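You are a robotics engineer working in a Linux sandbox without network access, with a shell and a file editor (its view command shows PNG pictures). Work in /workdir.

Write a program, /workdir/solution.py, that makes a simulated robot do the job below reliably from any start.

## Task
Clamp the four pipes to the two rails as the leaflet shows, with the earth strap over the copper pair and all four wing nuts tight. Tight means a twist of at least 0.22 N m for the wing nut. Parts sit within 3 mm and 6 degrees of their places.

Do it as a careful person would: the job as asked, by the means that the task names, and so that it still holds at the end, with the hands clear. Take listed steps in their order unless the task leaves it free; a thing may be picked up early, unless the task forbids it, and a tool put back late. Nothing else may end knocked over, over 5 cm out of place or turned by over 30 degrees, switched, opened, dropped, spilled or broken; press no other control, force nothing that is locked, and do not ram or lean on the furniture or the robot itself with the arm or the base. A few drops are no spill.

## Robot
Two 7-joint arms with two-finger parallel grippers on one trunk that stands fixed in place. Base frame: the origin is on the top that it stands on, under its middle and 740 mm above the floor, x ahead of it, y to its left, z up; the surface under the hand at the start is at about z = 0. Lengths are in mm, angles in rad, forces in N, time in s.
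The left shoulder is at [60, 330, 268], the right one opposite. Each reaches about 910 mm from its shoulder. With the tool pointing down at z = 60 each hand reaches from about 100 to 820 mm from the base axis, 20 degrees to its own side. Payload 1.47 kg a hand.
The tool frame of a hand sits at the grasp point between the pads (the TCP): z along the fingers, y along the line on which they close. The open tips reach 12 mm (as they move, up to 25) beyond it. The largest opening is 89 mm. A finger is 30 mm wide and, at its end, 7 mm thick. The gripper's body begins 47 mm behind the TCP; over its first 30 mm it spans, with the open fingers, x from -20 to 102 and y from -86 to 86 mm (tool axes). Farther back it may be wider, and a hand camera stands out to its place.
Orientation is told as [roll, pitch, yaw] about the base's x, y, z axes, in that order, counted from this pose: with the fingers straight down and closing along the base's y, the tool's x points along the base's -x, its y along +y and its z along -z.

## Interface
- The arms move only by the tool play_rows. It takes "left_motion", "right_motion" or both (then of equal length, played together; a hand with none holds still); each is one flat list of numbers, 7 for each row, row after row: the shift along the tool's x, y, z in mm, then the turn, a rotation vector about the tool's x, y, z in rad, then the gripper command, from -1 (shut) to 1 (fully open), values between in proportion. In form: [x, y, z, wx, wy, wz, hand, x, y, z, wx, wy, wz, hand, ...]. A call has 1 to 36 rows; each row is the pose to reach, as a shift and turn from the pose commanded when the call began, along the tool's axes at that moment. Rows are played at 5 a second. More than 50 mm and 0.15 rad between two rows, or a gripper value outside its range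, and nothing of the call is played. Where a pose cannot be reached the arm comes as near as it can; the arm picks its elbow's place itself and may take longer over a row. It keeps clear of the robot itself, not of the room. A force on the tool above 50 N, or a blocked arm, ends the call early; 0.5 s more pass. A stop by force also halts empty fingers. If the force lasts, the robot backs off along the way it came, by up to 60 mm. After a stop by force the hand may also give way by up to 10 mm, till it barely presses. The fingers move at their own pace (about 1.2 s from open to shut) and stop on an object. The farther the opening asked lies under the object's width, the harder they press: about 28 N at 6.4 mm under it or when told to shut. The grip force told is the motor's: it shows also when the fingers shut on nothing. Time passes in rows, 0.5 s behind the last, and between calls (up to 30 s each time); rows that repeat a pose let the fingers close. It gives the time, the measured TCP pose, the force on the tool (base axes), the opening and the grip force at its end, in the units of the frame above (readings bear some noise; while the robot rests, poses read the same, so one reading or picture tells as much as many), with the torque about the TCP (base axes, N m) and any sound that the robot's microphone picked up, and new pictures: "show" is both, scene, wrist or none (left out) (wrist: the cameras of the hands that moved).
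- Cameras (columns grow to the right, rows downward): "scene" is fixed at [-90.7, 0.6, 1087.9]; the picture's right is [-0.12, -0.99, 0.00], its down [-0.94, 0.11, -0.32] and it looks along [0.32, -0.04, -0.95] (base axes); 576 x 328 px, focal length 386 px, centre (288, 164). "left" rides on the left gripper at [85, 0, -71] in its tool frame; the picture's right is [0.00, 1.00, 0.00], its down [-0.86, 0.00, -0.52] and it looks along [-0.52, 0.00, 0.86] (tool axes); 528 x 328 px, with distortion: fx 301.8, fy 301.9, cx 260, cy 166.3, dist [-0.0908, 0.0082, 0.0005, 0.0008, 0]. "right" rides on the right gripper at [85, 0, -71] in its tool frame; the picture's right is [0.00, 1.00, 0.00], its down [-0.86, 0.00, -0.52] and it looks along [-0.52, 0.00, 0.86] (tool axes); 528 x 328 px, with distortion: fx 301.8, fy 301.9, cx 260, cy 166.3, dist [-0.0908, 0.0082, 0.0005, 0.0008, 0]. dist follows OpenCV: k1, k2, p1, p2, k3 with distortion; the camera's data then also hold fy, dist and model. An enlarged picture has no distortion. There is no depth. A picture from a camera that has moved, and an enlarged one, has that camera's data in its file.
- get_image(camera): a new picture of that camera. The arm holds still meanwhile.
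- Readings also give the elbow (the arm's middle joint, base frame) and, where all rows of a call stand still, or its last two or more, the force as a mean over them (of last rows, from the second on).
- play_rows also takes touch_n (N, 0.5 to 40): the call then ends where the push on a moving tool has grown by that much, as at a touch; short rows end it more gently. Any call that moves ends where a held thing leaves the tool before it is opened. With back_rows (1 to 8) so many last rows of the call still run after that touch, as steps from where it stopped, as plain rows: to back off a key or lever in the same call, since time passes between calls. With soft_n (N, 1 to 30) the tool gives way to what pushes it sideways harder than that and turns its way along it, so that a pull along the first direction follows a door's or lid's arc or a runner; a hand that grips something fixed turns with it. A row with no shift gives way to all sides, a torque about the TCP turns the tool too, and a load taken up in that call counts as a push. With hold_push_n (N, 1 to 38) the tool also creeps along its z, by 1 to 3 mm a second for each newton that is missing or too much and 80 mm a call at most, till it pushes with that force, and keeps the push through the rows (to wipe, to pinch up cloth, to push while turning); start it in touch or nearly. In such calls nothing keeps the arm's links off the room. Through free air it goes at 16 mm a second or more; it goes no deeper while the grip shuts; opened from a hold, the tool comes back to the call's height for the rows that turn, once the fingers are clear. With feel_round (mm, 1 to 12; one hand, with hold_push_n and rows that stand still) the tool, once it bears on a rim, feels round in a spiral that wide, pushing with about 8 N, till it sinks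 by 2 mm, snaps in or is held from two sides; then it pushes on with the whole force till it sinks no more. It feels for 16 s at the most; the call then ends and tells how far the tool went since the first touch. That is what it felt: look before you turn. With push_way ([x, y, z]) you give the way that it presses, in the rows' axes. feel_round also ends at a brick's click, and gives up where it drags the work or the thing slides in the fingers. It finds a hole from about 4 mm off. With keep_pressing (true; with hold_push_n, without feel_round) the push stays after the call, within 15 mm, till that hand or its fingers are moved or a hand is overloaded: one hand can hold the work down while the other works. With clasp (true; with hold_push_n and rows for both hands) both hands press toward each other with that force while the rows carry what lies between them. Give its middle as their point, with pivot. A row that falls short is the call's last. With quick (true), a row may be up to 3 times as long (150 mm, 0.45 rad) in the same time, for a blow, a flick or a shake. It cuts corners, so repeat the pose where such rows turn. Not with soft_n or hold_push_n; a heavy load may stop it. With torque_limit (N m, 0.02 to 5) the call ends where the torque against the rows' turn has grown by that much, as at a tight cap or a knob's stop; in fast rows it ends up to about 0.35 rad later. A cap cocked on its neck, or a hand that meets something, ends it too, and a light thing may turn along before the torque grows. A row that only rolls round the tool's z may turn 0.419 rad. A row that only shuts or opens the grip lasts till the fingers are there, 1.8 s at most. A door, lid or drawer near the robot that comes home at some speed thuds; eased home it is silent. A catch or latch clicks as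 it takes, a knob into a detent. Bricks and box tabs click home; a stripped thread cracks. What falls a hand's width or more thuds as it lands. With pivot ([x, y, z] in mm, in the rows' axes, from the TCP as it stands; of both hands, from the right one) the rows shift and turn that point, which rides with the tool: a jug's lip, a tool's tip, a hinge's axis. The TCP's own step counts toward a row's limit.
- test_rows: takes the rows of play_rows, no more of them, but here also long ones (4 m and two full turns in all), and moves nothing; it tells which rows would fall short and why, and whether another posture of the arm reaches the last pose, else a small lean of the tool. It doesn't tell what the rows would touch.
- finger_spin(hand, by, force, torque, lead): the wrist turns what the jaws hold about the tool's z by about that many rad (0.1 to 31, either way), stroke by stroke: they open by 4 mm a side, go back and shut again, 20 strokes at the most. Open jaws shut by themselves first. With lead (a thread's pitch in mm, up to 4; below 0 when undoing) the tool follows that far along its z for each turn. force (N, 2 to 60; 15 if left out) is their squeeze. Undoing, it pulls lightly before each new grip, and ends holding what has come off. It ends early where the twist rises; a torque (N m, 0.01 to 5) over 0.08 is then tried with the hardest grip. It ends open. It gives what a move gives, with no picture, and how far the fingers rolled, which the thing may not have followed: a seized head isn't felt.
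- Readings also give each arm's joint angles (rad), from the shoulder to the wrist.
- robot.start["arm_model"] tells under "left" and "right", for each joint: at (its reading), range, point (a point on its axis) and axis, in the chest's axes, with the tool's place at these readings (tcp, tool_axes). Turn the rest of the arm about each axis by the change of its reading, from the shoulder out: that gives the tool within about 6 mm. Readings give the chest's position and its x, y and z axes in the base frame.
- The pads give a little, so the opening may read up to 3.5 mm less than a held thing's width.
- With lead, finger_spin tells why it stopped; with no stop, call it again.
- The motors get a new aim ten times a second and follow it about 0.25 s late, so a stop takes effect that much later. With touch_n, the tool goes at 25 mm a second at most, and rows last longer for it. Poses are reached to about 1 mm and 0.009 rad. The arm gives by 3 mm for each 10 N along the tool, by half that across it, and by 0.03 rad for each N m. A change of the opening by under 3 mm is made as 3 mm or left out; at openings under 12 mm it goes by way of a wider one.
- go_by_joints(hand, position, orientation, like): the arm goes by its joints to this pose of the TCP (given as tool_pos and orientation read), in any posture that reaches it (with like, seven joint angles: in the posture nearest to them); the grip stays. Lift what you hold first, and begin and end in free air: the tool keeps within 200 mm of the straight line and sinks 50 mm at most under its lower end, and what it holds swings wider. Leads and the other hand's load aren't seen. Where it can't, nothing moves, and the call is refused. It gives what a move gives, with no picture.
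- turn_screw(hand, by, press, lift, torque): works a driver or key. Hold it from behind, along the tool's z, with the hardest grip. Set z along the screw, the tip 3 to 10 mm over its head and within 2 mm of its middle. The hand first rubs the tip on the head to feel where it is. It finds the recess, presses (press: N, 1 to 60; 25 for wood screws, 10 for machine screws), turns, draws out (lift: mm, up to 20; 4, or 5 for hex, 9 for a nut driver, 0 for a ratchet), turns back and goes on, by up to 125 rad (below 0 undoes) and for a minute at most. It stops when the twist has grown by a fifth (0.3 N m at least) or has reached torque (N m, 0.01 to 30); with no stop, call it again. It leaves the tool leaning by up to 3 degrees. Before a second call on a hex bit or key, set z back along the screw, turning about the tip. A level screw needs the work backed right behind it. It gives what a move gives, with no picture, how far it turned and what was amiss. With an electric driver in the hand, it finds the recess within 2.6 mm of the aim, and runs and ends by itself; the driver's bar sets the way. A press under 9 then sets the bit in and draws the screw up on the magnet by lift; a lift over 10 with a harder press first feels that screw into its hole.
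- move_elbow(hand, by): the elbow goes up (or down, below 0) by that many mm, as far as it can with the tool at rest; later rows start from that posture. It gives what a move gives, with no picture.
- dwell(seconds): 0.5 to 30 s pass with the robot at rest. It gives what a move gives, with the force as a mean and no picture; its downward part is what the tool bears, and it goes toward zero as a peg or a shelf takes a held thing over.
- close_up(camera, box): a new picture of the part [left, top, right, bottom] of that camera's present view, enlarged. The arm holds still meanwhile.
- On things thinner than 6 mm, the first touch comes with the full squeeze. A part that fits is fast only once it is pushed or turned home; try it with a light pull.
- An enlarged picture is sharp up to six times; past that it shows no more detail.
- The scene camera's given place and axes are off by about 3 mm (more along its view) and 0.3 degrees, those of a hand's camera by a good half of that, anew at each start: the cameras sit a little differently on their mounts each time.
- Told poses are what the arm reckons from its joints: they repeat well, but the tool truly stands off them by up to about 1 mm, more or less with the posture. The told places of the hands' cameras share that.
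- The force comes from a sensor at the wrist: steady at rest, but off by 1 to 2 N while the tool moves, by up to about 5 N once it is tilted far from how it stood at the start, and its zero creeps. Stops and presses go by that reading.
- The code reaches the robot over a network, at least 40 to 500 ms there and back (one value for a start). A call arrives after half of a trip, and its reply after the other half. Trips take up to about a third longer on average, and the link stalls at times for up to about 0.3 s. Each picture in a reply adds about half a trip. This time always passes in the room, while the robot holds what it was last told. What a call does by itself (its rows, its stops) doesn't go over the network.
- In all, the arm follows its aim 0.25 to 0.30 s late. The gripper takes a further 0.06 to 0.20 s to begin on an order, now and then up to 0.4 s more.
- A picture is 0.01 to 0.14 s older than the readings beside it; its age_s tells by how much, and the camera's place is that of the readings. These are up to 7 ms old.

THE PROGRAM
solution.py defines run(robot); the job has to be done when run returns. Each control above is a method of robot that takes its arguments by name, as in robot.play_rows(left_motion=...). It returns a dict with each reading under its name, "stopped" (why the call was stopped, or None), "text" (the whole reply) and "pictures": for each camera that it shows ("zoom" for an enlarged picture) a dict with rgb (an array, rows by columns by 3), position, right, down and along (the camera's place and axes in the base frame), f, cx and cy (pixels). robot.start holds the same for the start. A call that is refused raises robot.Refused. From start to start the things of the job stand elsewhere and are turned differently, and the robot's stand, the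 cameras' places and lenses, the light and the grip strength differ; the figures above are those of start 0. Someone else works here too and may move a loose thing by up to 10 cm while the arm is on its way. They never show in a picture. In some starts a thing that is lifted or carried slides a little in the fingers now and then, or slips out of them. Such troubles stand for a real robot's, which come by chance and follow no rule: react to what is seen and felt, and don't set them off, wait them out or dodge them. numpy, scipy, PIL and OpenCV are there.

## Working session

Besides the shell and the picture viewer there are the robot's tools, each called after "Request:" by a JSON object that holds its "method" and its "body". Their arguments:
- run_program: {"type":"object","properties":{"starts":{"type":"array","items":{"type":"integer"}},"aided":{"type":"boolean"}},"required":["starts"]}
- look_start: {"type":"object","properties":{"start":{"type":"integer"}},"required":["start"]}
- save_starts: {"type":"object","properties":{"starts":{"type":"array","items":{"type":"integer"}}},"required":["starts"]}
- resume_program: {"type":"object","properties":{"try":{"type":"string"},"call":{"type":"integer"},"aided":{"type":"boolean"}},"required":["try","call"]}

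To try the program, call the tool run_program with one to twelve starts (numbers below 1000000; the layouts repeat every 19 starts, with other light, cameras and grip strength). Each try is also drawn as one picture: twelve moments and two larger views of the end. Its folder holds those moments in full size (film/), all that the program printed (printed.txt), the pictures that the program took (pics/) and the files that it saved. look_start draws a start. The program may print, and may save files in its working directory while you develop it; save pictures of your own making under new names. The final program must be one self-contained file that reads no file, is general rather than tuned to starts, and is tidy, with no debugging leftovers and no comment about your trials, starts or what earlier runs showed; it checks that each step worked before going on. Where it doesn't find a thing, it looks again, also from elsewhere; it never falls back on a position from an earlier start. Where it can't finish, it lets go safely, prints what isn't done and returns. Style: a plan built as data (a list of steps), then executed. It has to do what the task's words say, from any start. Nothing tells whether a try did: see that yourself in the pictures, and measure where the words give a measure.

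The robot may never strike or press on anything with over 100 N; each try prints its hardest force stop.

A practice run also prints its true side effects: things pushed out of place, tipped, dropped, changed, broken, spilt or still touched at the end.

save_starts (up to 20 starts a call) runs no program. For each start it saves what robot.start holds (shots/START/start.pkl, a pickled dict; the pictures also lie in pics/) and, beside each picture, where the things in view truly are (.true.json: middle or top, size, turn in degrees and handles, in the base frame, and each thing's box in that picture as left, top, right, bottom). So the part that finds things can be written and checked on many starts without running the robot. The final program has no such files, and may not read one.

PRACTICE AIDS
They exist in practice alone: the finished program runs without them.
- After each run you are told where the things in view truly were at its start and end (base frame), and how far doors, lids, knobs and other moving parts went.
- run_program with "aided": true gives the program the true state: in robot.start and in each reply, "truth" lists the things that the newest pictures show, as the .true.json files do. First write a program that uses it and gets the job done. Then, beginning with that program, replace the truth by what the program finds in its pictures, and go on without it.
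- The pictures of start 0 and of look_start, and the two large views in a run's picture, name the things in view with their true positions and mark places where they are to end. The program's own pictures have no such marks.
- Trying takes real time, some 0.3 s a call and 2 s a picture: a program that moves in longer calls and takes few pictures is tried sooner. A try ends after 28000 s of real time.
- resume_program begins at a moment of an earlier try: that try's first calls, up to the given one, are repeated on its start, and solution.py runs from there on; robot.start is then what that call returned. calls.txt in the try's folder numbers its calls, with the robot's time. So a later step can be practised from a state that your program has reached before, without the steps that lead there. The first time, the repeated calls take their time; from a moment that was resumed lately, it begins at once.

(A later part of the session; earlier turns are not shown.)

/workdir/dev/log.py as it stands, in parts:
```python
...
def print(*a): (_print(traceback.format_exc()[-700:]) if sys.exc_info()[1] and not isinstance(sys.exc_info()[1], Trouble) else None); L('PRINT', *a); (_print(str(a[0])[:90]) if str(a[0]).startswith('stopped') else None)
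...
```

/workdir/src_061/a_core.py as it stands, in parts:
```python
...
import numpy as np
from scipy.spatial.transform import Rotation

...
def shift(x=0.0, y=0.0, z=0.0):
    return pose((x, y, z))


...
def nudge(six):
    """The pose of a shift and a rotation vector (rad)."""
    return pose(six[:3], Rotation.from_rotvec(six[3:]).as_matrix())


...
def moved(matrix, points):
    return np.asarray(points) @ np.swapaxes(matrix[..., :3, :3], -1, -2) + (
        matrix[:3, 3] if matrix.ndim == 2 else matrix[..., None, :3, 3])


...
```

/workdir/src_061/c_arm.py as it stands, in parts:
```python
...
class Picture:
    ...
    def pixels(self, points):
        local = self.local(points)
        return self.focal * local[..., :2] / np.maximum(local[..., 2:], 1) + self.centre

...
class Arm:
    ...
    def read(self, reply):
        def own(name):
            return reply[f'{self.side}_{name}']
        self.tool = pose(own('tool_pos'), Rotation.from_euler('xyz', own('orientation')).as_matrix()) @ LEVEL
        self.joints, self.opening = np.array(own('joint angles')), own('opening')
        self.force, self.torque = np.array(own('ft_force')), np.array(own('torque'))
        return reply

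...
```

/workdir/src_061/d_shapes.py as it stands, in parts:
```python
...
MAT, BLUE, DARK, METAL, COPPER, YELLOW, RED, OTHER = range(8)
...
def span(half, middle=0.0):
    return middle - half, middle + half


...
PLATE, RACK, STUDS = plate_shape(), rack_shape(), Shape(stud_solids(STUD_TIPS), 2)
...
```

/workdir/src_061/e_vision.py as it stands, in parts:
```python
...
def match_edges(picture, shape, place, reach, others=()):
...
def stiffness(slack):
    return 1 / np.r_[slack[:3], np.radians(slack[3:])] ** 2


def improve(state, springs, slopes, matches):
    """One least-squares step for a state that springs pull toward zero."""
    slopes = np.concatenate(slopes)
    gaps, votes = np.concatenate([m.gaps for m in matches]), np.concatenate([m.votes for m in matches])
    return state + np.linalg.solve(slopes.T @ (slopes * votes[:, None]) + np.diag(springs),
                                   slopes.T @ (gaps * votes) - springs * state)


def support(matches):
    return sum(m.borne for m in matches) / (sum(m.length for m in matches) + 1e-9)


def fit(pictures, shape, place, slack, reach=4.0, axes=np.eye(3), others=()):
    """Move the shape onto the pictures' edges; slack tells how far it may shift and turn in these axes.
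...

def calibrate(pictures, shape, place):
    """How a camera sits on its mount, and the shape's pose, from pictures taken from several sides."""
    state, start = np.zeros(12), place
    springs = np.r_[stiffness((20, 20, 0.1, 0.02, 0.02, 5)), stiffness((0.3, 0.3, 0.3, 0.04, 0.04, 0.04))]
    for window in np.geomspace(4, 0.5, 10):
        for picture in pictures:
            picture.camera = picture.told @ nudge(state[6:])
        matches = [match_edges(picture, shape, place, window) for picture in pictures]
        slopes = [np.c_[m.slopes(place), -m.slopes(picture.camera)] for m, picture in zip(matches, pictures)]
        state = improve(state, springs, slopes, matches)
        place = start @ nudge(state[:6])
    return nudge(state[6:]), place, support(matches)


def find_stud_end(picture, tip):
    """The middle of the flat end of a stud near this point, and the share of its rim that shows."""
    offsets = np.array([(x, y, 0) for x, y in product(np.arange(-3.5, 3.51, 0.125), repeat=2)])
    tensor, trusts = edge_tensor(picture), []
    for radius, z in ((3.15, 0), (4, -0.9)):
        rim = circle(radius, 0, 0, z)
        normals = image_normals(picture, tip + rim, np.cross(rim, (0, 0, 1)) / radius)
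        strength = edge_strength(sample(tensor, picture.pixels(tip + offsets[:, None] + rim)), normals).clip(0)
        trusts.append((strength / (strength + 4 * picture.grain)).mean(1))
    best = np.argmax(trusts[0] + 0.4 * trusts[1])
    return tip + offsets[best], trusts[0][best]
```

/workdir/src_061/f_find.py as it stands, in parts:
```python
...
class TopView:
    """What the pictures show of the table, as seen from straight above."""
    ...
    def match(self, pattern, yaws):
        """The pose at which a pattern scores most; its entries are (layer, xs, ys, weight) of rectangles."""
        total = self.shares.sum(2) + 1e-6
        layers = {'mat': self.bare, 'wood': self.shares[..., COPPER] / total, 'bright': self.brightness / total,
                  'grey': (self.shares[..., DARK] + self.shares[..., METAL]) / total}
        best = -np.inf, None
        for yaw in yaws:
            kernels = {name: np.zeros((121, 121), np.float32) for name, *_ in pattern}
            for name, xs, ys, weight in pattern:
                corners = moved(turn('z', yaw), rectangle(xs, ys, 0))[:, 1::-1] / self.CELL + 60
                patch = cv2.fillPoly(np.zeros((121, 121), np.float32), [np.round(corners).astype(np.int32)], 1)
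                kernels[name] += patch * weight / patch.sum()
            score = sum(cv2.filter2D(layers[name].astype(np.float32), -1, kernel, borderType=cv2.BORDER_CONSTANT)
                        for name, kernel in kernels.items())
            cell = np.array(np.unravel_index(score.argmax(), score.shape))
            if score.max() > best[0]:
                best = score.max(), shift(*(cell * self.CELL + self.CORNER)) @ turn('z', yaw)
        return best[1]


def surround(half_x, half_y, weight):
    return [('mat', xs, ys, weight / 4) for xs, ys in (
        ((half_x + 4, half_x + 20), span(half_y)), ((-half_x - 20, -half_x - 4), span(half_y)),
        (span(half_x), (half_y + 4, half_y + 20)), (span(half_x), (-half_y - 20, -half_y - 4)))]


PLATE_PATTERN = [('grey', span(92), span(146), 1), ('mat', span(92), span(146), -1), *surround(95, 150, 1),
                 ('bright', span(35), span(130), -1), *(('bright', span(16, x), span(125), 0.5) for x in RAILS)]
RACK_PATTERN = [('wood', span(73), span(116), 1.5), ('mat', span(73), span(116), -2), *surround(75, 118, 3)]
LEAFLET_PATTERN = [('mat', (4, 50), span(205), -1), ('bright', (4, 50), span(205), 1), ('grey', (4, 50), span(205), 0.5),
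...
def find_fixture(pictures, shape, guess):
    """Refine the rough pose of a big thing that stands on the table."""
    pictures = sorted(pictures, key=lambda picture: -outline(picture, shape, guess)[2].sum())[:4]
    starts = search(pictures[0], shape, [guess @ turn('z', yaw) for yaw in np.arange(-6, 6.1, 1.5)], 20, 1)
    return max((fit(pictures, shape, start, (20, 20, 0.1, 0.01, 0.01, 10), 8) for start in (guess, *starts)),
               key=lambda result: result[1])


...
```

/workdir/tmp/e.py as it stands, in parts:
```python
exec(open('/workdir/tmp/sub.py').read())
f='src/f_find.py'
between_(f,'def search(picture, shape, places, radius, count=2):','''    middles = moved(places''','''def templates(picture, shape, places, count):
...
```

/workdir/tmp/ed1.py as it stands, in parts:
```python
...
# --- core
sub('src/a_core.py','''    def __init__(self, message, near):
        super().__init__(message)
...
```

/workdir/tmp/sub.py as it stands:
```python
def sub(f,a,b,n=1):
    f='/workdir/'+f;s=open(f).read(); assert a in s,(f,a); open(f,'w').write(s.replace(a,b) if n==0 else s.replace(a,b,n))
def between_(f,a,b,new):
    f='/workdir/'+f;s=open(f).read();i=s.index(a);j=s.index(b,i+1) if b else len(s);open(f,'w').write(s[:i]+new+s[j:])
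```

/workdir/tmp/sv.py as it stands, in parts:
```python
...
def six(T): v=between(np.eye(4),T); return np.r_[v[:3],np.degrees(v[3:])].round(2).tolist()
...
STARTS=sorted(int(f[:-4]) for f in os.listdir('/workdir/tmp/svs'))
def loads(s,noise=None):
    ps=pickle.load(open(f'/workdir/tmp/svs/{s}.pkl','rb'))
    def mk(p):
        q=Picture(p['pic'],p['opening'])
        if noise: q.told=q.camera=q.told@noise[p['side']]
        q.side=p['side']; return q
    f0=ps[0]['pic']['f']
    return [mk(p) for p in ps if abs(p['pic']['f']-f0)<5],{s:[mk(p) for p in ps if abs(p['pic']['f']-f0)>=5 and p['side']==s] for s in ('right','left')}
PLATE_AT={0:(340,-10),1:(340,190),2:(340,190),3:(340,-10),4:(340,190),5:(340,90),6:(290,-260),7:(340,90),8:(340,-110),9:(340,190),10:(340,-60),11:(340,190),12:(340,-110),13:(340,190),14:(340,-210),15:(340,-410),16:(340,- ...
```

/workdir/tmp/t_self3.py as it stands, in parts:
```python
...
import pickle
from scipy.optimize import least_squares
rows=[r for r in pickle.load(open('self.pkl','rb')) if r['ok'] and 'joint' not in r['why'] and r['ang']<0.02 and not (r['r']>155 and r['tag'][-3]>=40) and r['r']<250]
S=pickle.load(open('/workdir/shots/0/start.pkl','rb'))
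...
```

```bash
cd /workdir && cat > tmp/ed.py <<'E'
exec(open('/workdir/tmp/sub.py').read())
sub('src/f_find.py',"""                  'grey': (self.shares[..., DARK] + self.shares[..., METAL]) / total}""","""                  'grey': (self.shares[..., DARK] + self.shares[..., METAL]) / total, 'red': self.shares[..., RED] / total}""")
sub('src/f_find.py',"""RACK_PATTERN = [('wood', span(73), span(116), 1.5), ('mat', span(73), span(116), -2), *surround(75, 118, 3)]""",
"""RACK_PATTERN = [('wood', span(73), span(116), 1.5), ('mat', span(73), span(116), -2), *surround(75, 118, 3),
                *(('red', span(20, x), span(116), 15) for x in span(95))]""")
between_('src/e_vision.py','def calibrate(','def find_stud_end','''def locate(pictures, shape, guess, reach):
    """Fit a big thing that stands on the table within about that distance of the guess."""
    starts = [guess @ shift(x, y) for x, y in product((0, -reach / 2, reach / 2), repeat=2)]
    return max((fit(pictures, shape, start, (20, 20, 0.1, 0.01, 0.01, 5), reach / 3) for start in starts),
               key=lambda result: result[1])


def calibrate(pictures, shape, place):
    """How a camera sits on its mount, and the shape's pose, from pictures taken from several sides."""
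    springs = np.r_[stiffness((20, 20, 0.1, 0.02, 0.02, 5)), stiffness((0.3, 0.3, 0.3, 0.04, 0.04, 0.04))]
    marks = shape.points[::20]
    seen = [picture.pixels(moved(locate([picture], shape, place, 12)[0], marks)) for picture in pictures]

    def assume(state):
        for picture in pictures:
            picture.camera = picture.told @ nudge(state[6:])
        return place @ nudge(state[:6])

    def misfit(state):
        points = moved(assume(state), marks)
        return np.r_[np.ravel([picture.pixels(points) for picture in pictures]) - np.ravel(seen), np.sqrt(springs) * state]
    state = least_squares(misfit, np.zeros(12), loss='soft_l1', x_scale='jac').x
    for window in np.geomspace(2, 0.5, 8):
        here = assume(state)
        matches = [match_edges(picture, shape, here, window) for picture in pictures]
        slopes = [np.c_[m.slopes(here), -m.slopes(picture.camera)] for m, picture in zip(matches, pictures)]
        state = improve(state, springs, slopes, matches)
    return nudge(state[6:]), assume(state), support(matches)


''')
sub('src/a_core.py','from scipy.spatial.transform','from scipy.optimize import least_squares\nfrom scipy.spatial.transform')
E
python3 tmp/ed.py && cd tmp && cat > t44.py <<'E'
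from sv import *
from multiprocessing import Pool
import time
K=float(sys.argv[1])
def one(s):
    rng=np.random.default_rng(s)
    noise={side:nudge(K*np.r_[rng.normal(0,1.6,3),np.radians(rng.normal(0,0.17,3))]) for side in ('left','right')}
    sweep,cal=loads(s,noise); table=TopView(sweep); px,py=PLATE_AT[s%19]; t=f'{s:3d}'
    plate,b=find_fixture(sweep,PLATE,table.match(PLATE_PATTERN, range(-90, 90, 5))); t+=f' {plate[0,3]-px:5.1f} {plate[1,3]-py:5.1f} {b:.2f}'
    for side in cal:
        if not cal[side]: continue
        t0=time.time(); m,pl,b=calibrate(cal[side],PLATE,plate); t+=f' | {side[0]} {pl[0,3]-px:5.1f} {pl[1,3]-py:5.1f} {pl[2,3]:4.1f} b{b:.2f} {six(noise[side]@m)} {time.time()-t0:.1f}s'+('<<<' if b<0.8 or abs(pl[0,3]-px)>2 or abs(pl[1,3]-py)>2.2 else '')
    return t
with Pool(2) as p:
    for t in p.imap(one,STARTS if len(sys.argv)<3 else map(int,sys.argv[2:])): print(t)
E
OMP_NUM_THREADS=1 OPENBLAS_NUM_THREADS=1 timeout 560 python3 t44.py 0
```

```text
  0   0.4  -0.6 0.79 | r   1.1   1.9 -0.1 b0.90 [-0.23, 0.08, -0.21, -0.04, 0.04, -0.01] 0.6s | l   0.1   1.1  0.0 b0.88 [-0.19, 0.05, -0.22, -0.06, -0.02, 0.01] 0.5s
  1  -1.8  -1.0 0.96 | r  -0.6  -0.8 -0.2 b0.90 [0.85, -0.8, -2.46, 0.11, 0.03, -0.01] 0.6s | l   0.4   0.0  0.2 b0.91 [-0.88, 0.42, 0.19, -0.05, -0.11, -0.01] 0.6s
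  2   1.1   0.5 0.97 | r   0.1  -0.1  0.1 b0.89 [0.29, -0.67, -1.29, 0.09, 0.02, 0.0] 0.5s | l   0.8   0.7  0.1 b0.91 [0.25, 0.24, 0.06, -0.0, -0.01, -0.01] 0.5s
  3  -0.6   0.6 0.90 | r  -0.2   0.8 -0.5 b0.93 [0.87, -0.51, -1.53, 0.04, 0.05, -0.01] 0.5s | l   0.1  -0.1 -0.2 b0.88 [-0.04, -1.04, -1.35, 0.08, 0.0, -0.0] 0.5s
  4   2.1   1.1 0.96 | r   0.0   0.1 -0.4 b0.89 [-0.71, -0.35, -1.43, 0.1, -0.04, 0.0] 0.5s | l   0.5   0.4 -0.6 b0.91 [0.91, -0.17, -2.1, 0.03, 0.08, 0.01] 0.5s
  5  -1.3  -1.0 0.74 | r   0.8   0.6  0.0 b0.92 [-1.18, 1.1, -1.08, -0.05, -0.06, 0.01] 0.5s | l   0.2  -1.2  0.3 b0.90 [-0.39, -0.16, 0.42, 0.04, -0.12, -0.05] 0.5s
  6   0.2  -1.2 0.95 | r   0.7  -0.1 -0.8 b0.92 [0.32, -0.29, -2.54, 0.04, 0.08, 0.04] 0.5s | l   0.5  -0.8 -0.5 b0.94 [1.22, -0.79, -0.7, 0.02, 0.03, 0.0] 0.5s
  7  -0.7  -1.9 0.93 | r   1.3  -0.5 -0.5 b0.92 [0.43, -1.31, -1.02, 0.11, 0.11, 0.02] 0.5s | l  -0.0  -0.0 -0.5 b0.93 [-0.66, 0.64, -1.71, -0.07, -0.04, -0.0] 0.5s
  8   0.7   1.6 0.91 | r  -0.2   0.3 -0.6 b0.91 [-0.52, 0.87, -1.78, -0.06, -0.08, -0.02] 0.5s | l   0.1   0.9  0.0 b0.87 [-2.1, 0.16, 1.92, -0.02, -0.14, -0.01] 0.5s
  9  -0.8   2.4 0.88 | r   1.3  -0.0 -0.7 b0.90 [1.44, -1.15, 0.07, 0.06, 0.16, 0.01] 0.5s | l  -0.4   0.6 -0.4 b0.89 [0.34, -0.57, -2.4, 0.1, -0.03, -0.01] 0.5s
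 10   0.4  -0.5 0.92 | r   0.4   0.4 -0.6 b0.93 [-0.07, 0.17, -3.33, 0.04, -0.05, -0.01] 0.5s | l   0.6   0.1  0.0 b0.89 [-0.26, -0.22, 3.56, -0.02, -0.05, -0.01] 0.5s
 11  -3.1   1.7 0.94 | r  -0.2  -0.3 -0.2 b0.89 [-0.31, -0.78, 0.15, 0.05, -0.02, -0.01] 0.5s | l  -0.1   1.1 -0.3 b0.91 [-1.56, -0.37, -0.9, 0.02, -0.14, -0.01] 0.6s
 12   1.9  -0.8 0.97 | r   1.3   1.0 -0.1 b0.94 [0.02, -0.86, -0.97, 0.07, -0.02, -0.01] 0.5s | l   1.3   0.2  0.1 b0.93 [-0.1, 0.41, 0.88, -0.06, 0.03, 0.02] 0.5s
 13   1.7   2.0 0.94 | r  -0.2  -0.4 -0.4 b0.91 [0.7, -0.03, 0.57, 0.07, 0.09, 0.02] 0.5s | l   0.0  -0.2 -0.7 b0.88 [1.41, -0.94, -2.55, 0.15, 0.08, -0.0] 0.6s
 14   1.2   1.0 0.92 | r  -0.3   0.1 -1.0 b0.95 [-0.8, 0.73, -2.79, -0.06, -0.08, -0.01] 0.5s | l  -0.2   0.9 -0.2 b0.92 [0.73, -0.72, -0.32, 0.06, 0.14, 0.06] 0.5s
 15  -0.6  -1.5 0.63 | r   0.7  -1.2 -0.2 b0.89 [-0.94, 0.91, -1.26, -0.08, -0.13, -0.03] 0.5s
 16  -1.7  -0.1 0.81 | r   0.1  -0.5 -0.2 b0.88 [1.05, 0.82, -0.83, -0.04, 0.1, 0.01] 0.5s | l   0.8  -0.1  0.1 b0.89 [-0.25, -0.54, 0.15, 0.02, -0.04, -0.02] 0.5s
 17  -1.4  -1.9 0.94 | r  -1.1  -1.7  0.0 b0.90 [-0.41, 0.49, -0.29, -0.02, -0.06, -0.01] 0.5s
 18  -0.0  -1.2 0.95 | r   0.7  -0.1 -0.6 b0.94 [0.64, -0.23, -1.53, 0.03, 0.05, 0.01] 0.5s | l   0.2   0.4 -0.1 b0.86 [0.07, -0.69, 2.29, 0.03, 0.05, 0.03] 0.5s
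 19  -0.4   0.0 0.90 | r   0.3  -0.2 -0.4 b0.92 [1.11, 0.47, -1.36, -0.06, 0.05, -0.01] 0.5s | l  -0.6  -0.4 -0.0 b0.92 [0.21, 0.68, 0.3, -0.04, 0.06, 0.01] 0.5s
 23   0.4   0.5 0.95 | r   0.4  -0.1  0.1 b0.91 [-1.58, -0.83, 0.38, 0.18, -0.04, 0.02] 0.5s | l   0.6  -1.0  0.1 b0.90 [-0.04, -1.0, -0.13, 0.12, -0.03, -0.01] 0.5s
 24  -0.6   1.2 0.86 | r  -0.2   0.8 -0.6 b0.92 [-0.84, 1.13, -4.72, 0.0, 0.02, 0.02] 0.5s | l   0.5   0.5 -0.1 b0.90 [-0.6, -0.56, -0.15, 0.02, -0.07, -0.0] 0.5s
 32   3.1  -0.7 0.96 | r   0.7   0.8  0.2 b0.89 [0.32, -0.61, -1.41, 0.05, 0.08, -0.01] 0.5s | l   0.8   0.4  0.7 b0.89 [1.13, 0.38, 1.93, -0.06, 0.13, 0.03] 0.5s
 33  -1.3  -0.6 0.97 | r  -0.1   0.4  0.2 b0.94 [0.39, -0.68, 0.38, 0.06, 0.09, 0.03] 0.5s | l   0.3   1.0 -0.1 b0.92 [0.33, 1.32, -2.53, -0.12, 0.0, -0.0] 0.5s
 34  -1.2   1.6 0.65 | r   0.9   0.9 -0.3 b0.91 [-0.61, 0.08, -1.67, 0.06, -0.15, -0.04] 0.5s
 36  -0.5  -0.2 0.91 | r  -0.4  -0.4 -0.7 b0.88 [0.88, 0.35, -3.29, -0.06, 0.02, -0.01] 0.5s
 39  -3.0  -0.8 0.97 | r   0.6   0.3 -0.2 b0.91 [1.1, 0.32, -1.23, 0.04, 0.1, 0.02] 0.5s | l  -0.2  -0.5  0.3 b0.87 [-1.23, 0.26, 0.51, 0.02, -0.17, -0.03] 0.5s
 41   1.1  -0.7 0.96 | r  -0.4  -0.1 -0.0 b0.93 [-0.91, -0.34, -0.32, 0.08, -0.13, -0.02] 0.5s | l   0.5  -1.4  0.2 b0.92 [-0.23, -0.89, -0.22, 0.02, -0.01, -0.01] 0.5s
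 43  -3.7  -1.4 0.76 | r   1.4   0.1  0.2 b0.92 [-0.9, -0.05, -1.3, 0.04, -0.04, 0.01] 0.5s | l   0.1  -1.7  0.5 b0.90 [-1.54, -0.85, 0.36, 0.06, -0.28, -0.07] 0.5s
 45   1.2   1.5 0.79 | r  -0.4   0.7  0.2 b0.92 [0.94, 0.26, 0.77, -0.04, 0.11, 0.03] 0.5s | l   0.9   0.2 -0.0 b0.90 [-0.55, -0.51, -0.17, 0.02, 0.01, 0.01] 0.5s
 46  -1.0  -0.0 0.97 | r   0.1   0.5 -0.7 b0.95 [0.61, 0.12, -1.8, 0.02, 0.06, 0.01] 0.5s | l   0.6   0.2 -0.4 b0.92 [0.12, -0.17, 0.25, -0.06, -0.03, -0.02] 0.5s
 47   0.3   0.4 0.92 | r   0.5   0.5 -0.3 b0.92 [-0.55, 0.23, 0.86, 0.06, -0.02, 0.01] 0.6s | l  -0.5   0.3 -0.4 b0.90 [0.63, 0.05, -1.48, 0.02, 0.02, -0.01] 0.5s
114   1.1  -0.2 0.72 | r   0.4   0.7 -0.6 b0.92 [-1.46, -0.5, -2.91, 0.06, -0.13, -0.03] 0.5s | l   0.4   0.2 -0.0 b0.88 [-0.36, -0.0, 0.0, 0.0, -0.09, -0.03] 0.5s
115   0.4  -1.7 0.97 | r  -0.0  -1.0 -0.0 b0.89 [-0.33, 1.7, -0.56, -0.09, -0.02, -0.01] 0.5s | l  -0.3  -0.3  0.2 b0.91 [0.3, 0.7, 0.47, -0.07, 0.05, 0.02] 0.5s
116   0.4  -2.5 0.93 | r   0.2  -0.3 -0.1 b0.92 [-0.15, 0.05, 1.38, 0.01, -0.01, -0.01] 0.5s | l   0.7  -0.1 -0.2 b0.90 [-0.19, 1.39, -1.06, -0.13, -0.06, -0.01] 0.5s
117  -0.9   0.9 0.64 | r   0.0   0.2 -0.0 b0.93 [0.86, 1.68, 0.45, -0.1, 0.13, 0.02] 0.5s | l  -0.3  -0.7  0.0 b0.92 [0.21, -0.09, 0.46, -0.0, 0.1, 0.03] 0.5s
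118  -0.1  -1.0 0.86 | r   0.1   1.1  0.3 b0.90 [-0.63, 0.53, -2.0, 0.0, -0.03, -0.02] 0.6s | l   0.2   0.4  1.0 b0.89 [0.07, 0.4, 4.11, -0.04, -0.02, 0.0] 0.5s
119  -1.3  -2.0 0.90 | r   0.4   0.5 -0.0 b0.91 [1.0, 0.56, -3.41, -0.05, 0.14, 0.04] 0.5s | l   0.1   0.1  0.6 b0.92 [-1.11, 0.4, 1.96, -0.08, -0.09, 0.01] 0.5s
120  -0.0  -2.6 0.92 | r   0.8  -0.3  0.5 b0.91 [-0.01, -1.07, 2.19, 0.12, 0.02, 0.0] 0.6s | l  -0.0   0.1  0.3 b0.88 [-0.53, 0.71, -1.22, -0.11, -0.06, -0.02] 0.5s
121  -1.1   1.1 0.96 | r  -0.5  -0.6 -0.5 b0.92 [0.7, 1.02, -2.42, -0.03, 0.07, 0.03] 0.5s | l  -0.4   0.5 -0.2 b0.91 [-0.55, -0.6, -0.22, 0.05, -0.07, 0.0] 0.5s
122  -0.7   0.2 0.83 | r   0.6   0.4 -0.3 b0.90 [0.9, 0.19, -1.19, -0.01, 0.09, 0.01] 0.5s | l   0.6  -0.2  0.1 b0.92 [0.51, 0.82, 2.16, -0.08, 0.07, 0.02] 0.5s
123  -1.6   2.0 0.98 | r  -0.6   0.2  0.4 b0.91 [0.31, -0.96, 0.32, 0.1, 0.01, -0.0] 0.6s | l  -0.5   0.4  0.5 b0.91 [-0.86, -1.18, 0.58, 0.12, -0.02, 0.01] 0.6s
124   1.8  -1.0 0.88 | r   0.8  -1.0 -0.2 b0.94 [-0.79, 0.88, -0.56, -0.06, -0.1, -0.02] 0.5s | l  -0.1  -0.5 -0.0 b0.90 [0.55, 0.12, -0.31, -0.0, 0.05, 0.01] 0.5s
125   1.1   0.4 0.96 | r   0.4  -0.4 -0.3 b0.92 [-1.48, 1.14, -1.31, -0.09, -0.09, -0.0] 0.5s | l   0.4  -0.4 -0.1 b0.90 [0.92, -0.51, -1.21, 0.05, -0.01, -0.02] 0.5s
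126  -1.3   1.8 0.89 | r  -0.4   0.1 -0.4 b0.93 [0.44, 0.58, -1.31, -0.08, 0.05, 0.01] 0.5s | l   0.3   0.0  0.1 b0.89 [-1.27, -0.26, 1.63, -0.03, -0.14, -0.03] 0.5s
127   1.3   0.1 0.94 | r   0.4  -0.3 -0.4 b0.88 [-0.24, 0.13, -1.3, 0.08, 0.0, 0.01] 0.6s | l  -0.5   0.9 -0.6 b0.89 [0.73, 0.41, -1.73, -0.04, 0.1, 0.02] 0.6s
128   3.3  -5.3 0.95 | r   1.0  -0.4 -0.2 b0.94 [-1.55, -2.54, -1.27, 0.23, -0.09, 0.0] 0.6s | l   1.1   0.9  0.2 b0.92 [-0.51, 0.22, 0.51, -0.02, -0.01, 0.03] 0.5s
129  -1.1   0.2 0.93 | r  -0.8   0.4  0.2 b0.90 [-0.29, 0.09, 0.91, 0.05, -0.07, -0.02] 0.5s
130   0.9  -2.0 0.88 | r   0.6   0.0 -0.1 b0.90 [0.19, -1.05, -0.76, 0.09, 0.01, -0.0] 0.5s | l   0.4   0.0 -0.0 b0.92 [-0.96, 0.87, -0.15, -0.08, -0.06, -0.01] 0.6s
131  -2.2   1.4 0.69 | r   0.3   1.2 -0.2 b0.88 [-1.48, 0.15, -1.2, -0.0, -0.15, -0.02] 0.6s
132   1.1   0.8 0.97 | r   0.6   0.8 -0.1 b0.95 [-0.63, 0.19, -0.29, -0.02, -0.02, 0.02] 0.6s | l   0.8  -0.4 -0.1 b0.90 [1.97, -0.7, -2.32, 0.03, 0.17, 0.03] 0.6s
```

```bash
cd /workdir; ls; ls src tmp dev; wc -l src/*
```

```text
dev
pics
runs
shots
solution.py
src
src_033
src_036
src_048
src_053
src_061
start0
tmp
dev:
base0.py
d1.py
d2.py
e1.py
e10.py
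e11.py
e12.py
e13.py
e14.py
e15.py
e16.py
e17.py
e18.py
e19.py
e2.py
e20.py
e3.py
e4.py
e5.py
e6.py
e7.py
e8.py
e9.py
log.py
probe.py
surv.py

src:
a_core.py
b_kin.py
c_arm.py
d_shapes.py
e_vision.py
f_find.py
g_room.py
h_grasp.py
i_job.py
j_plan.py

tmp:
a.png
a.py
all.pkl
b0.png
b1.png
cal.pkl
ds.py
ds2.py
ds3.py
ds4.py
ds5.py
e.py
ed.py
ed1.py
fx.pkl
g.png
g2.png
geo.py
grid.py
last.sh
lay
lg.sh
lst.py
m1.png
m2.png
maps.py
mk.sh
mont.py
o1
o1.txt
o2
o2.txt
offsurvey.py
rep.py
res.sh
self.pkl
sim.py
slips.py
st.py
sub.py
sv.pkl
sv.py
svs
t1.py
t10.py
t2.py
t20.py
t21.py
t22.py
t23.py
t24.py
t25.py
t26.py
t27.py
t28.py
t29.py
t3.py
t4.py
t40.py
t41.py
t42.py
t43.py
t44.py
t5.py
t6.py
t7.py
t8.py
t9.py
t_cal.py
t_cal2.py
t_cal3.py
t_clut.py
t_col.py
t_det.py
t_det2.py
t_det3.py
t_esc.py
t_fix.py
t_gr.py
t_hand.py
t_link.py
t_nut.py
t_push.py
t_self.py
t_self2.py
t_self3.py
t_self4.py
t_v.py
t_why.py
top.py
v.py
    97 src/a_core.py
    78 src/b_kin.py
   189 src/c_arm.py
   225 src/d_shapes.py
   167 src/e_vision.py
   319 src/f_find.py
   277 src/g_room.py
   294 src/h_grasp.py
   685 src/i_job.py
   102 src/j_plan.py
  2433 total
```

```bash
cd /workdir; cat src/e_vision.py
```

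```text
# ---------------------------------------------------------------------------------------------
# Fitting shapes to the edges in pictures
# ---------------------------------------------------------------------------------------------


def sample(image, pixels):
    flat = pixels.reshape(-1, pixels.shape[-2], 2).astype(np.float32)
    values = cv2.remap(image, flat, None, cv2.INTER_LINEAR, borderMode=cv2.BORDER_CONSTANT)
    return values.reshape(pixels.shape[:-1] + image.shape[2:])


def edge_tensor(picture):
    """Products of the slopes across and down, summed over brightness and two colour differences."""
    if not hasattr(picture, 'tensor'):
        red, green, blue = np.moveaxis(np.sqrt(picture.rgb.astype(np.float32) + 8) * 20, 2, 0)
        layers = np.dstack([cv2.GaussianBlur((red + green + blue) / 3, (0, 0), 0.8),
                            cv2.GaussianBlur(np.dstack([1.6 * (red - green), 1.2 * (blue - green)]), (0, 0), 1.2)])
        across, down = (cv2.Scharr(layers, cv2.CV_32F, *order) / 32 for order in ((1, 0), (0, 1)))
        picture.tensor = np.dstack([(across ** 2).sum(2), (across * down).sum(2), (down ** 2).sum(2)])
        picture.grain = max(0.6, float(np.sqrt(np.quantile(picture.tensor[..., 0] + picture.tensor[..., 2], 0.3))))
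    return picture.tensor


def edge_strength(tensor, normals):
    """The slope along the normals, less what speaks for an edge that runs another way."""
    x, y = normals[..., 0], normals[..., 1]
    along = tensor[..., 0] * x * x + 2 * tensor[..., 1] * x * y + tensor[..., 2] * y * y
    return np.sqrt(np.maximum(along, 0)) - 0.7 * np.sqrt(np.maximum(tensor[..., 0] + tensor[..., 2] - along, 0))


def image_normals(picture, points, tangents):
    along = unit(picture.pixels(points + 0.2 * tangents) - picture.pixels(points))
    return np.stack([-along[..., 1], along[..., 0]], -1)


def fingers(picture):
    return fingers_shape(round(picture.opening, 1)), picture.tool


@lru_cache(8)
def fingers_shape(opening):
    tip = tip_length(opening)
    return Shape([loft([rectangle(span(16), (side * (opening / 2 - 0.3), side * (opening / 2 + thick)), z)
                        for thick, z in ((8, tip + 0.7), (16, tip - 45), (45, tip - 46), (45, -60))], DARK)
                  for side in (1, -1)], 100)


def outline(picture, shape, place, others=()):
    """The shape's edge points that show in the picture: places, tangents and weights."""
    keep = shape.facing(moved(inverse(place), picture.eye))
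    points, tangents = moved(place, shape.points[keep]), shape.tangents[keep] @ place[:3, :3].T
    pixels = np.clip(np.round(picture.pixels(points)), 0, picture.size - 1).astype(int)
    shown = picture.contains(pixels, 3) & ~shape.hides(shape.draw(picture, place), place, points, pixels)
    for blocker, where in (fingers(picture), *others):
        shown &= ~blocker.hides(picture.cover(blocker, where), where, points, pixels)
    seen_length = np.linalg.norm(np.cross(tangents, unit(points - picture.eye)), axis=1)
    return points[shown], tangents[shown], (shape.weights[keep] * seen_length)[shown]


@dataclass
class Matches:
    """For each outline point: the gap (mm) to the best edge near it, that gap's direction, and its weight."""
    points: np.ndarray
    gaps: np.ndarray
    ways: np.ndarray
    votes: np.ndarray
    borne: float
    length: float

    def slopes(self, frame):
        """How the gaps close as the points shift along and turn about the frame's axes."""
        return np.c_[self.ways @ frame[:3, :3], np.cross(self.points - frame[:3, 3], self.ways) @ frame[:3, :3]]


def match_edges(picture, shape, place, reach, others=()):
    points, tangents, weights = outline(picture, shape, place, others)
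    if len(points) < 6:
        return Matches(np.zeros((0, 3)), np.zeros(0), np.zeros((0, 3)), np.zeros(0), 0.0, 0.0)
    normals, pixels, local = image_normals(picture, points, tangents), picture.pixels(points), picture.local(points)
    scale = picture.focal / local[:, 2]
    radius = max(2.0, reach * float(np.median(scale)))
    steps = np.arange(-np.ceil(radius) - 1, np.ceil(radius) + 2)
    tensor = sample(edge_tensor(picture), pixels[:, None] + steps[:, None] * normals[:, None])
    strength = edge_strength(tensor, normals[:, None])
    before, at, after = strength[:, :-2], strength[:, 1:-1], strength[:, 2:]
    trust = np.where((at >= before) & (at > after), np.maximum(at - picture.grain, 0), 0)
    trust = trust / (trust + 2.5 * picture.grain)
    best = np.arange(len(points)), np.argmax(trust * np.exp(-0.7 * (steps[1:-1] / radius) ** 2), 1)
    bend = 2 * at[best] - before[best] - after[best] + 1e-6
    gaps = steps[1:-1][best[1]] + np.clip(0.5 * (after[best] - before[best]) / bend, -0.5, 0.5)
    ways = np.c_[normals, -(normals * local[:, :2]).sum(1) / local[:, 2]] @ picture.camera[:3, :3].T
    votes = weights * trust[best] / (1 + (2.5 * gaps / radius) ** 2) * (scale / radius) ** 2
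    borne = weights * np.minimum(1, 2 * trust[best]) * (np.abs(gaps) < 0.75 * radius)
    return Matches(points, gaps / scale, ways, votes, borne.sum(), weights.sum())


def stiffness(slack):
    return 1 / np.r_[slack[:3], np.radians(slack[3:])] ** 2


def improve(state, springs, slopes, matches):
    """One least-squares step for a state that springs pull toward zero."""
    slopes = np.concatenate(slopes)
    gaps, votes = np.concatenate([m.gaps for m in matches]), np.concatenate([m.votes for m in matches])
    return state + np.linalg.solve(slopes.T @ (slopes * votes[:, None]) + np.diag(springs),
                                   slopes.T @ (gaps * votes) - springs * state)


def support(matches):
    return sum(m.borne for m in matches) / (sum(m.length for m in matches) + 1e-9)


def fit(pictures, shape, place, slack, reach=4.0, axes=np.eye(3), others=()):
    """Move the shape onto the pictures' edges; slack tells how far it may shift and turn in these axes.

    Gives the pose and the share of its outline that edges bear out.
    """
    frame, state, start = pose(moved(place, shape.middle), axes), np.zeros(6), place
    for window in np.geomspace(reach, 0.4, 7):
        matches = [match_edges(picture, shape, place, window, others) for picture in pictures]
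        here = pose(moved(place, shape.middle), axes)
        state = improve(state, stiffness(slack), [m.slopes(here) for m in matches], matches)
        place = frame @ nudge(state) @ inverse(frame) @ start
    return place, support(matches)


def locate(pictures, shape, guess, reach):
    """Fit a big thing that stands on the table within about that distance of the guess."""
    starts = [guess @ shift(x, y) for x, y in product((0, -reach / 2, reach / 2), repeat=2)]
    return max((fit(pictures, shape, start, (20, 20, 0.1, 0.01, 0.01, 5), reach / 3) for start in starts),
               key=lambda result: result[1])


def calibrate(pictures, shape, place):
    """How a camera sits on its mount, and the shape's pose, from pictures taken from several sides."""
    springs = np.r_[stiffness((20, 20, 0.1, 0.02, 0.02, 5)), stiffness((0.3, 0.3, 0.3, 0.04, 0.04, 0.04))]
    marks = shape.points[::20]
    seen = [picture.pixels(moved(locate([picture], shape, place, 12)[0], marks)) for picture in pictures]

    def assume(state):
        for picture in pictures:
            picture.camera = picture.told @ nudge(state[6:])
        return place @ nudge(state[:6])

    def misfit(state):
        points = moved(assume(state), marks)
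        return np.r_[np.ravel([picture.pixels(points) for picture in pictures]) - np.ravel(seen), np.sqrt(springs) * state]
    state = least_squares(misfit, np.zeros(12), loss='soft_l1', x_scale='jac').x
    for window in np.geomspace(2, 0.5, 8):
        here = assume(state)
        matches = [match_edges(picture, shape, here, window) for picture in pictures]
        slopes = [np.c_[m.slopes(here), -m.slopes(picture.camera)] for m, picture in zip(matches, pictures)]
        state = improve(state, springs, slopes, matches)
    return nudge(state[6:]), assume(state), support(matches)


def find_stud_end(picture, tip):
    """The middle of the flat end of a stud near this point, and the share of its rim that shows."""
    offsets = np.array([(x, y, 0) for x, y in product(np.arange(-3.5, 3.51, 0.125), repeat=2)])
    tensor, trusts = edge_tensor(picture), []
    for radius, z in ((3.15, 0), (4, -0.9)):
        rim = circle(radius, 0, 0, z)
        normals = image_normals(picture, tip + rim, np.cross(rim, (0, 0, 1)) / radius)
        strength = edge_strength(sample(tensor, picture.pixels(tip + offsets[:, None] + rim)), normals).clip(0)
        trusts.append((strength / (strength + 4 * picture.grain)).mean(1))
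    best = np.argmax(trusts[0] + 0.4 * trusts[1])
    return tip + offsets[best], trusts[0][best]
```

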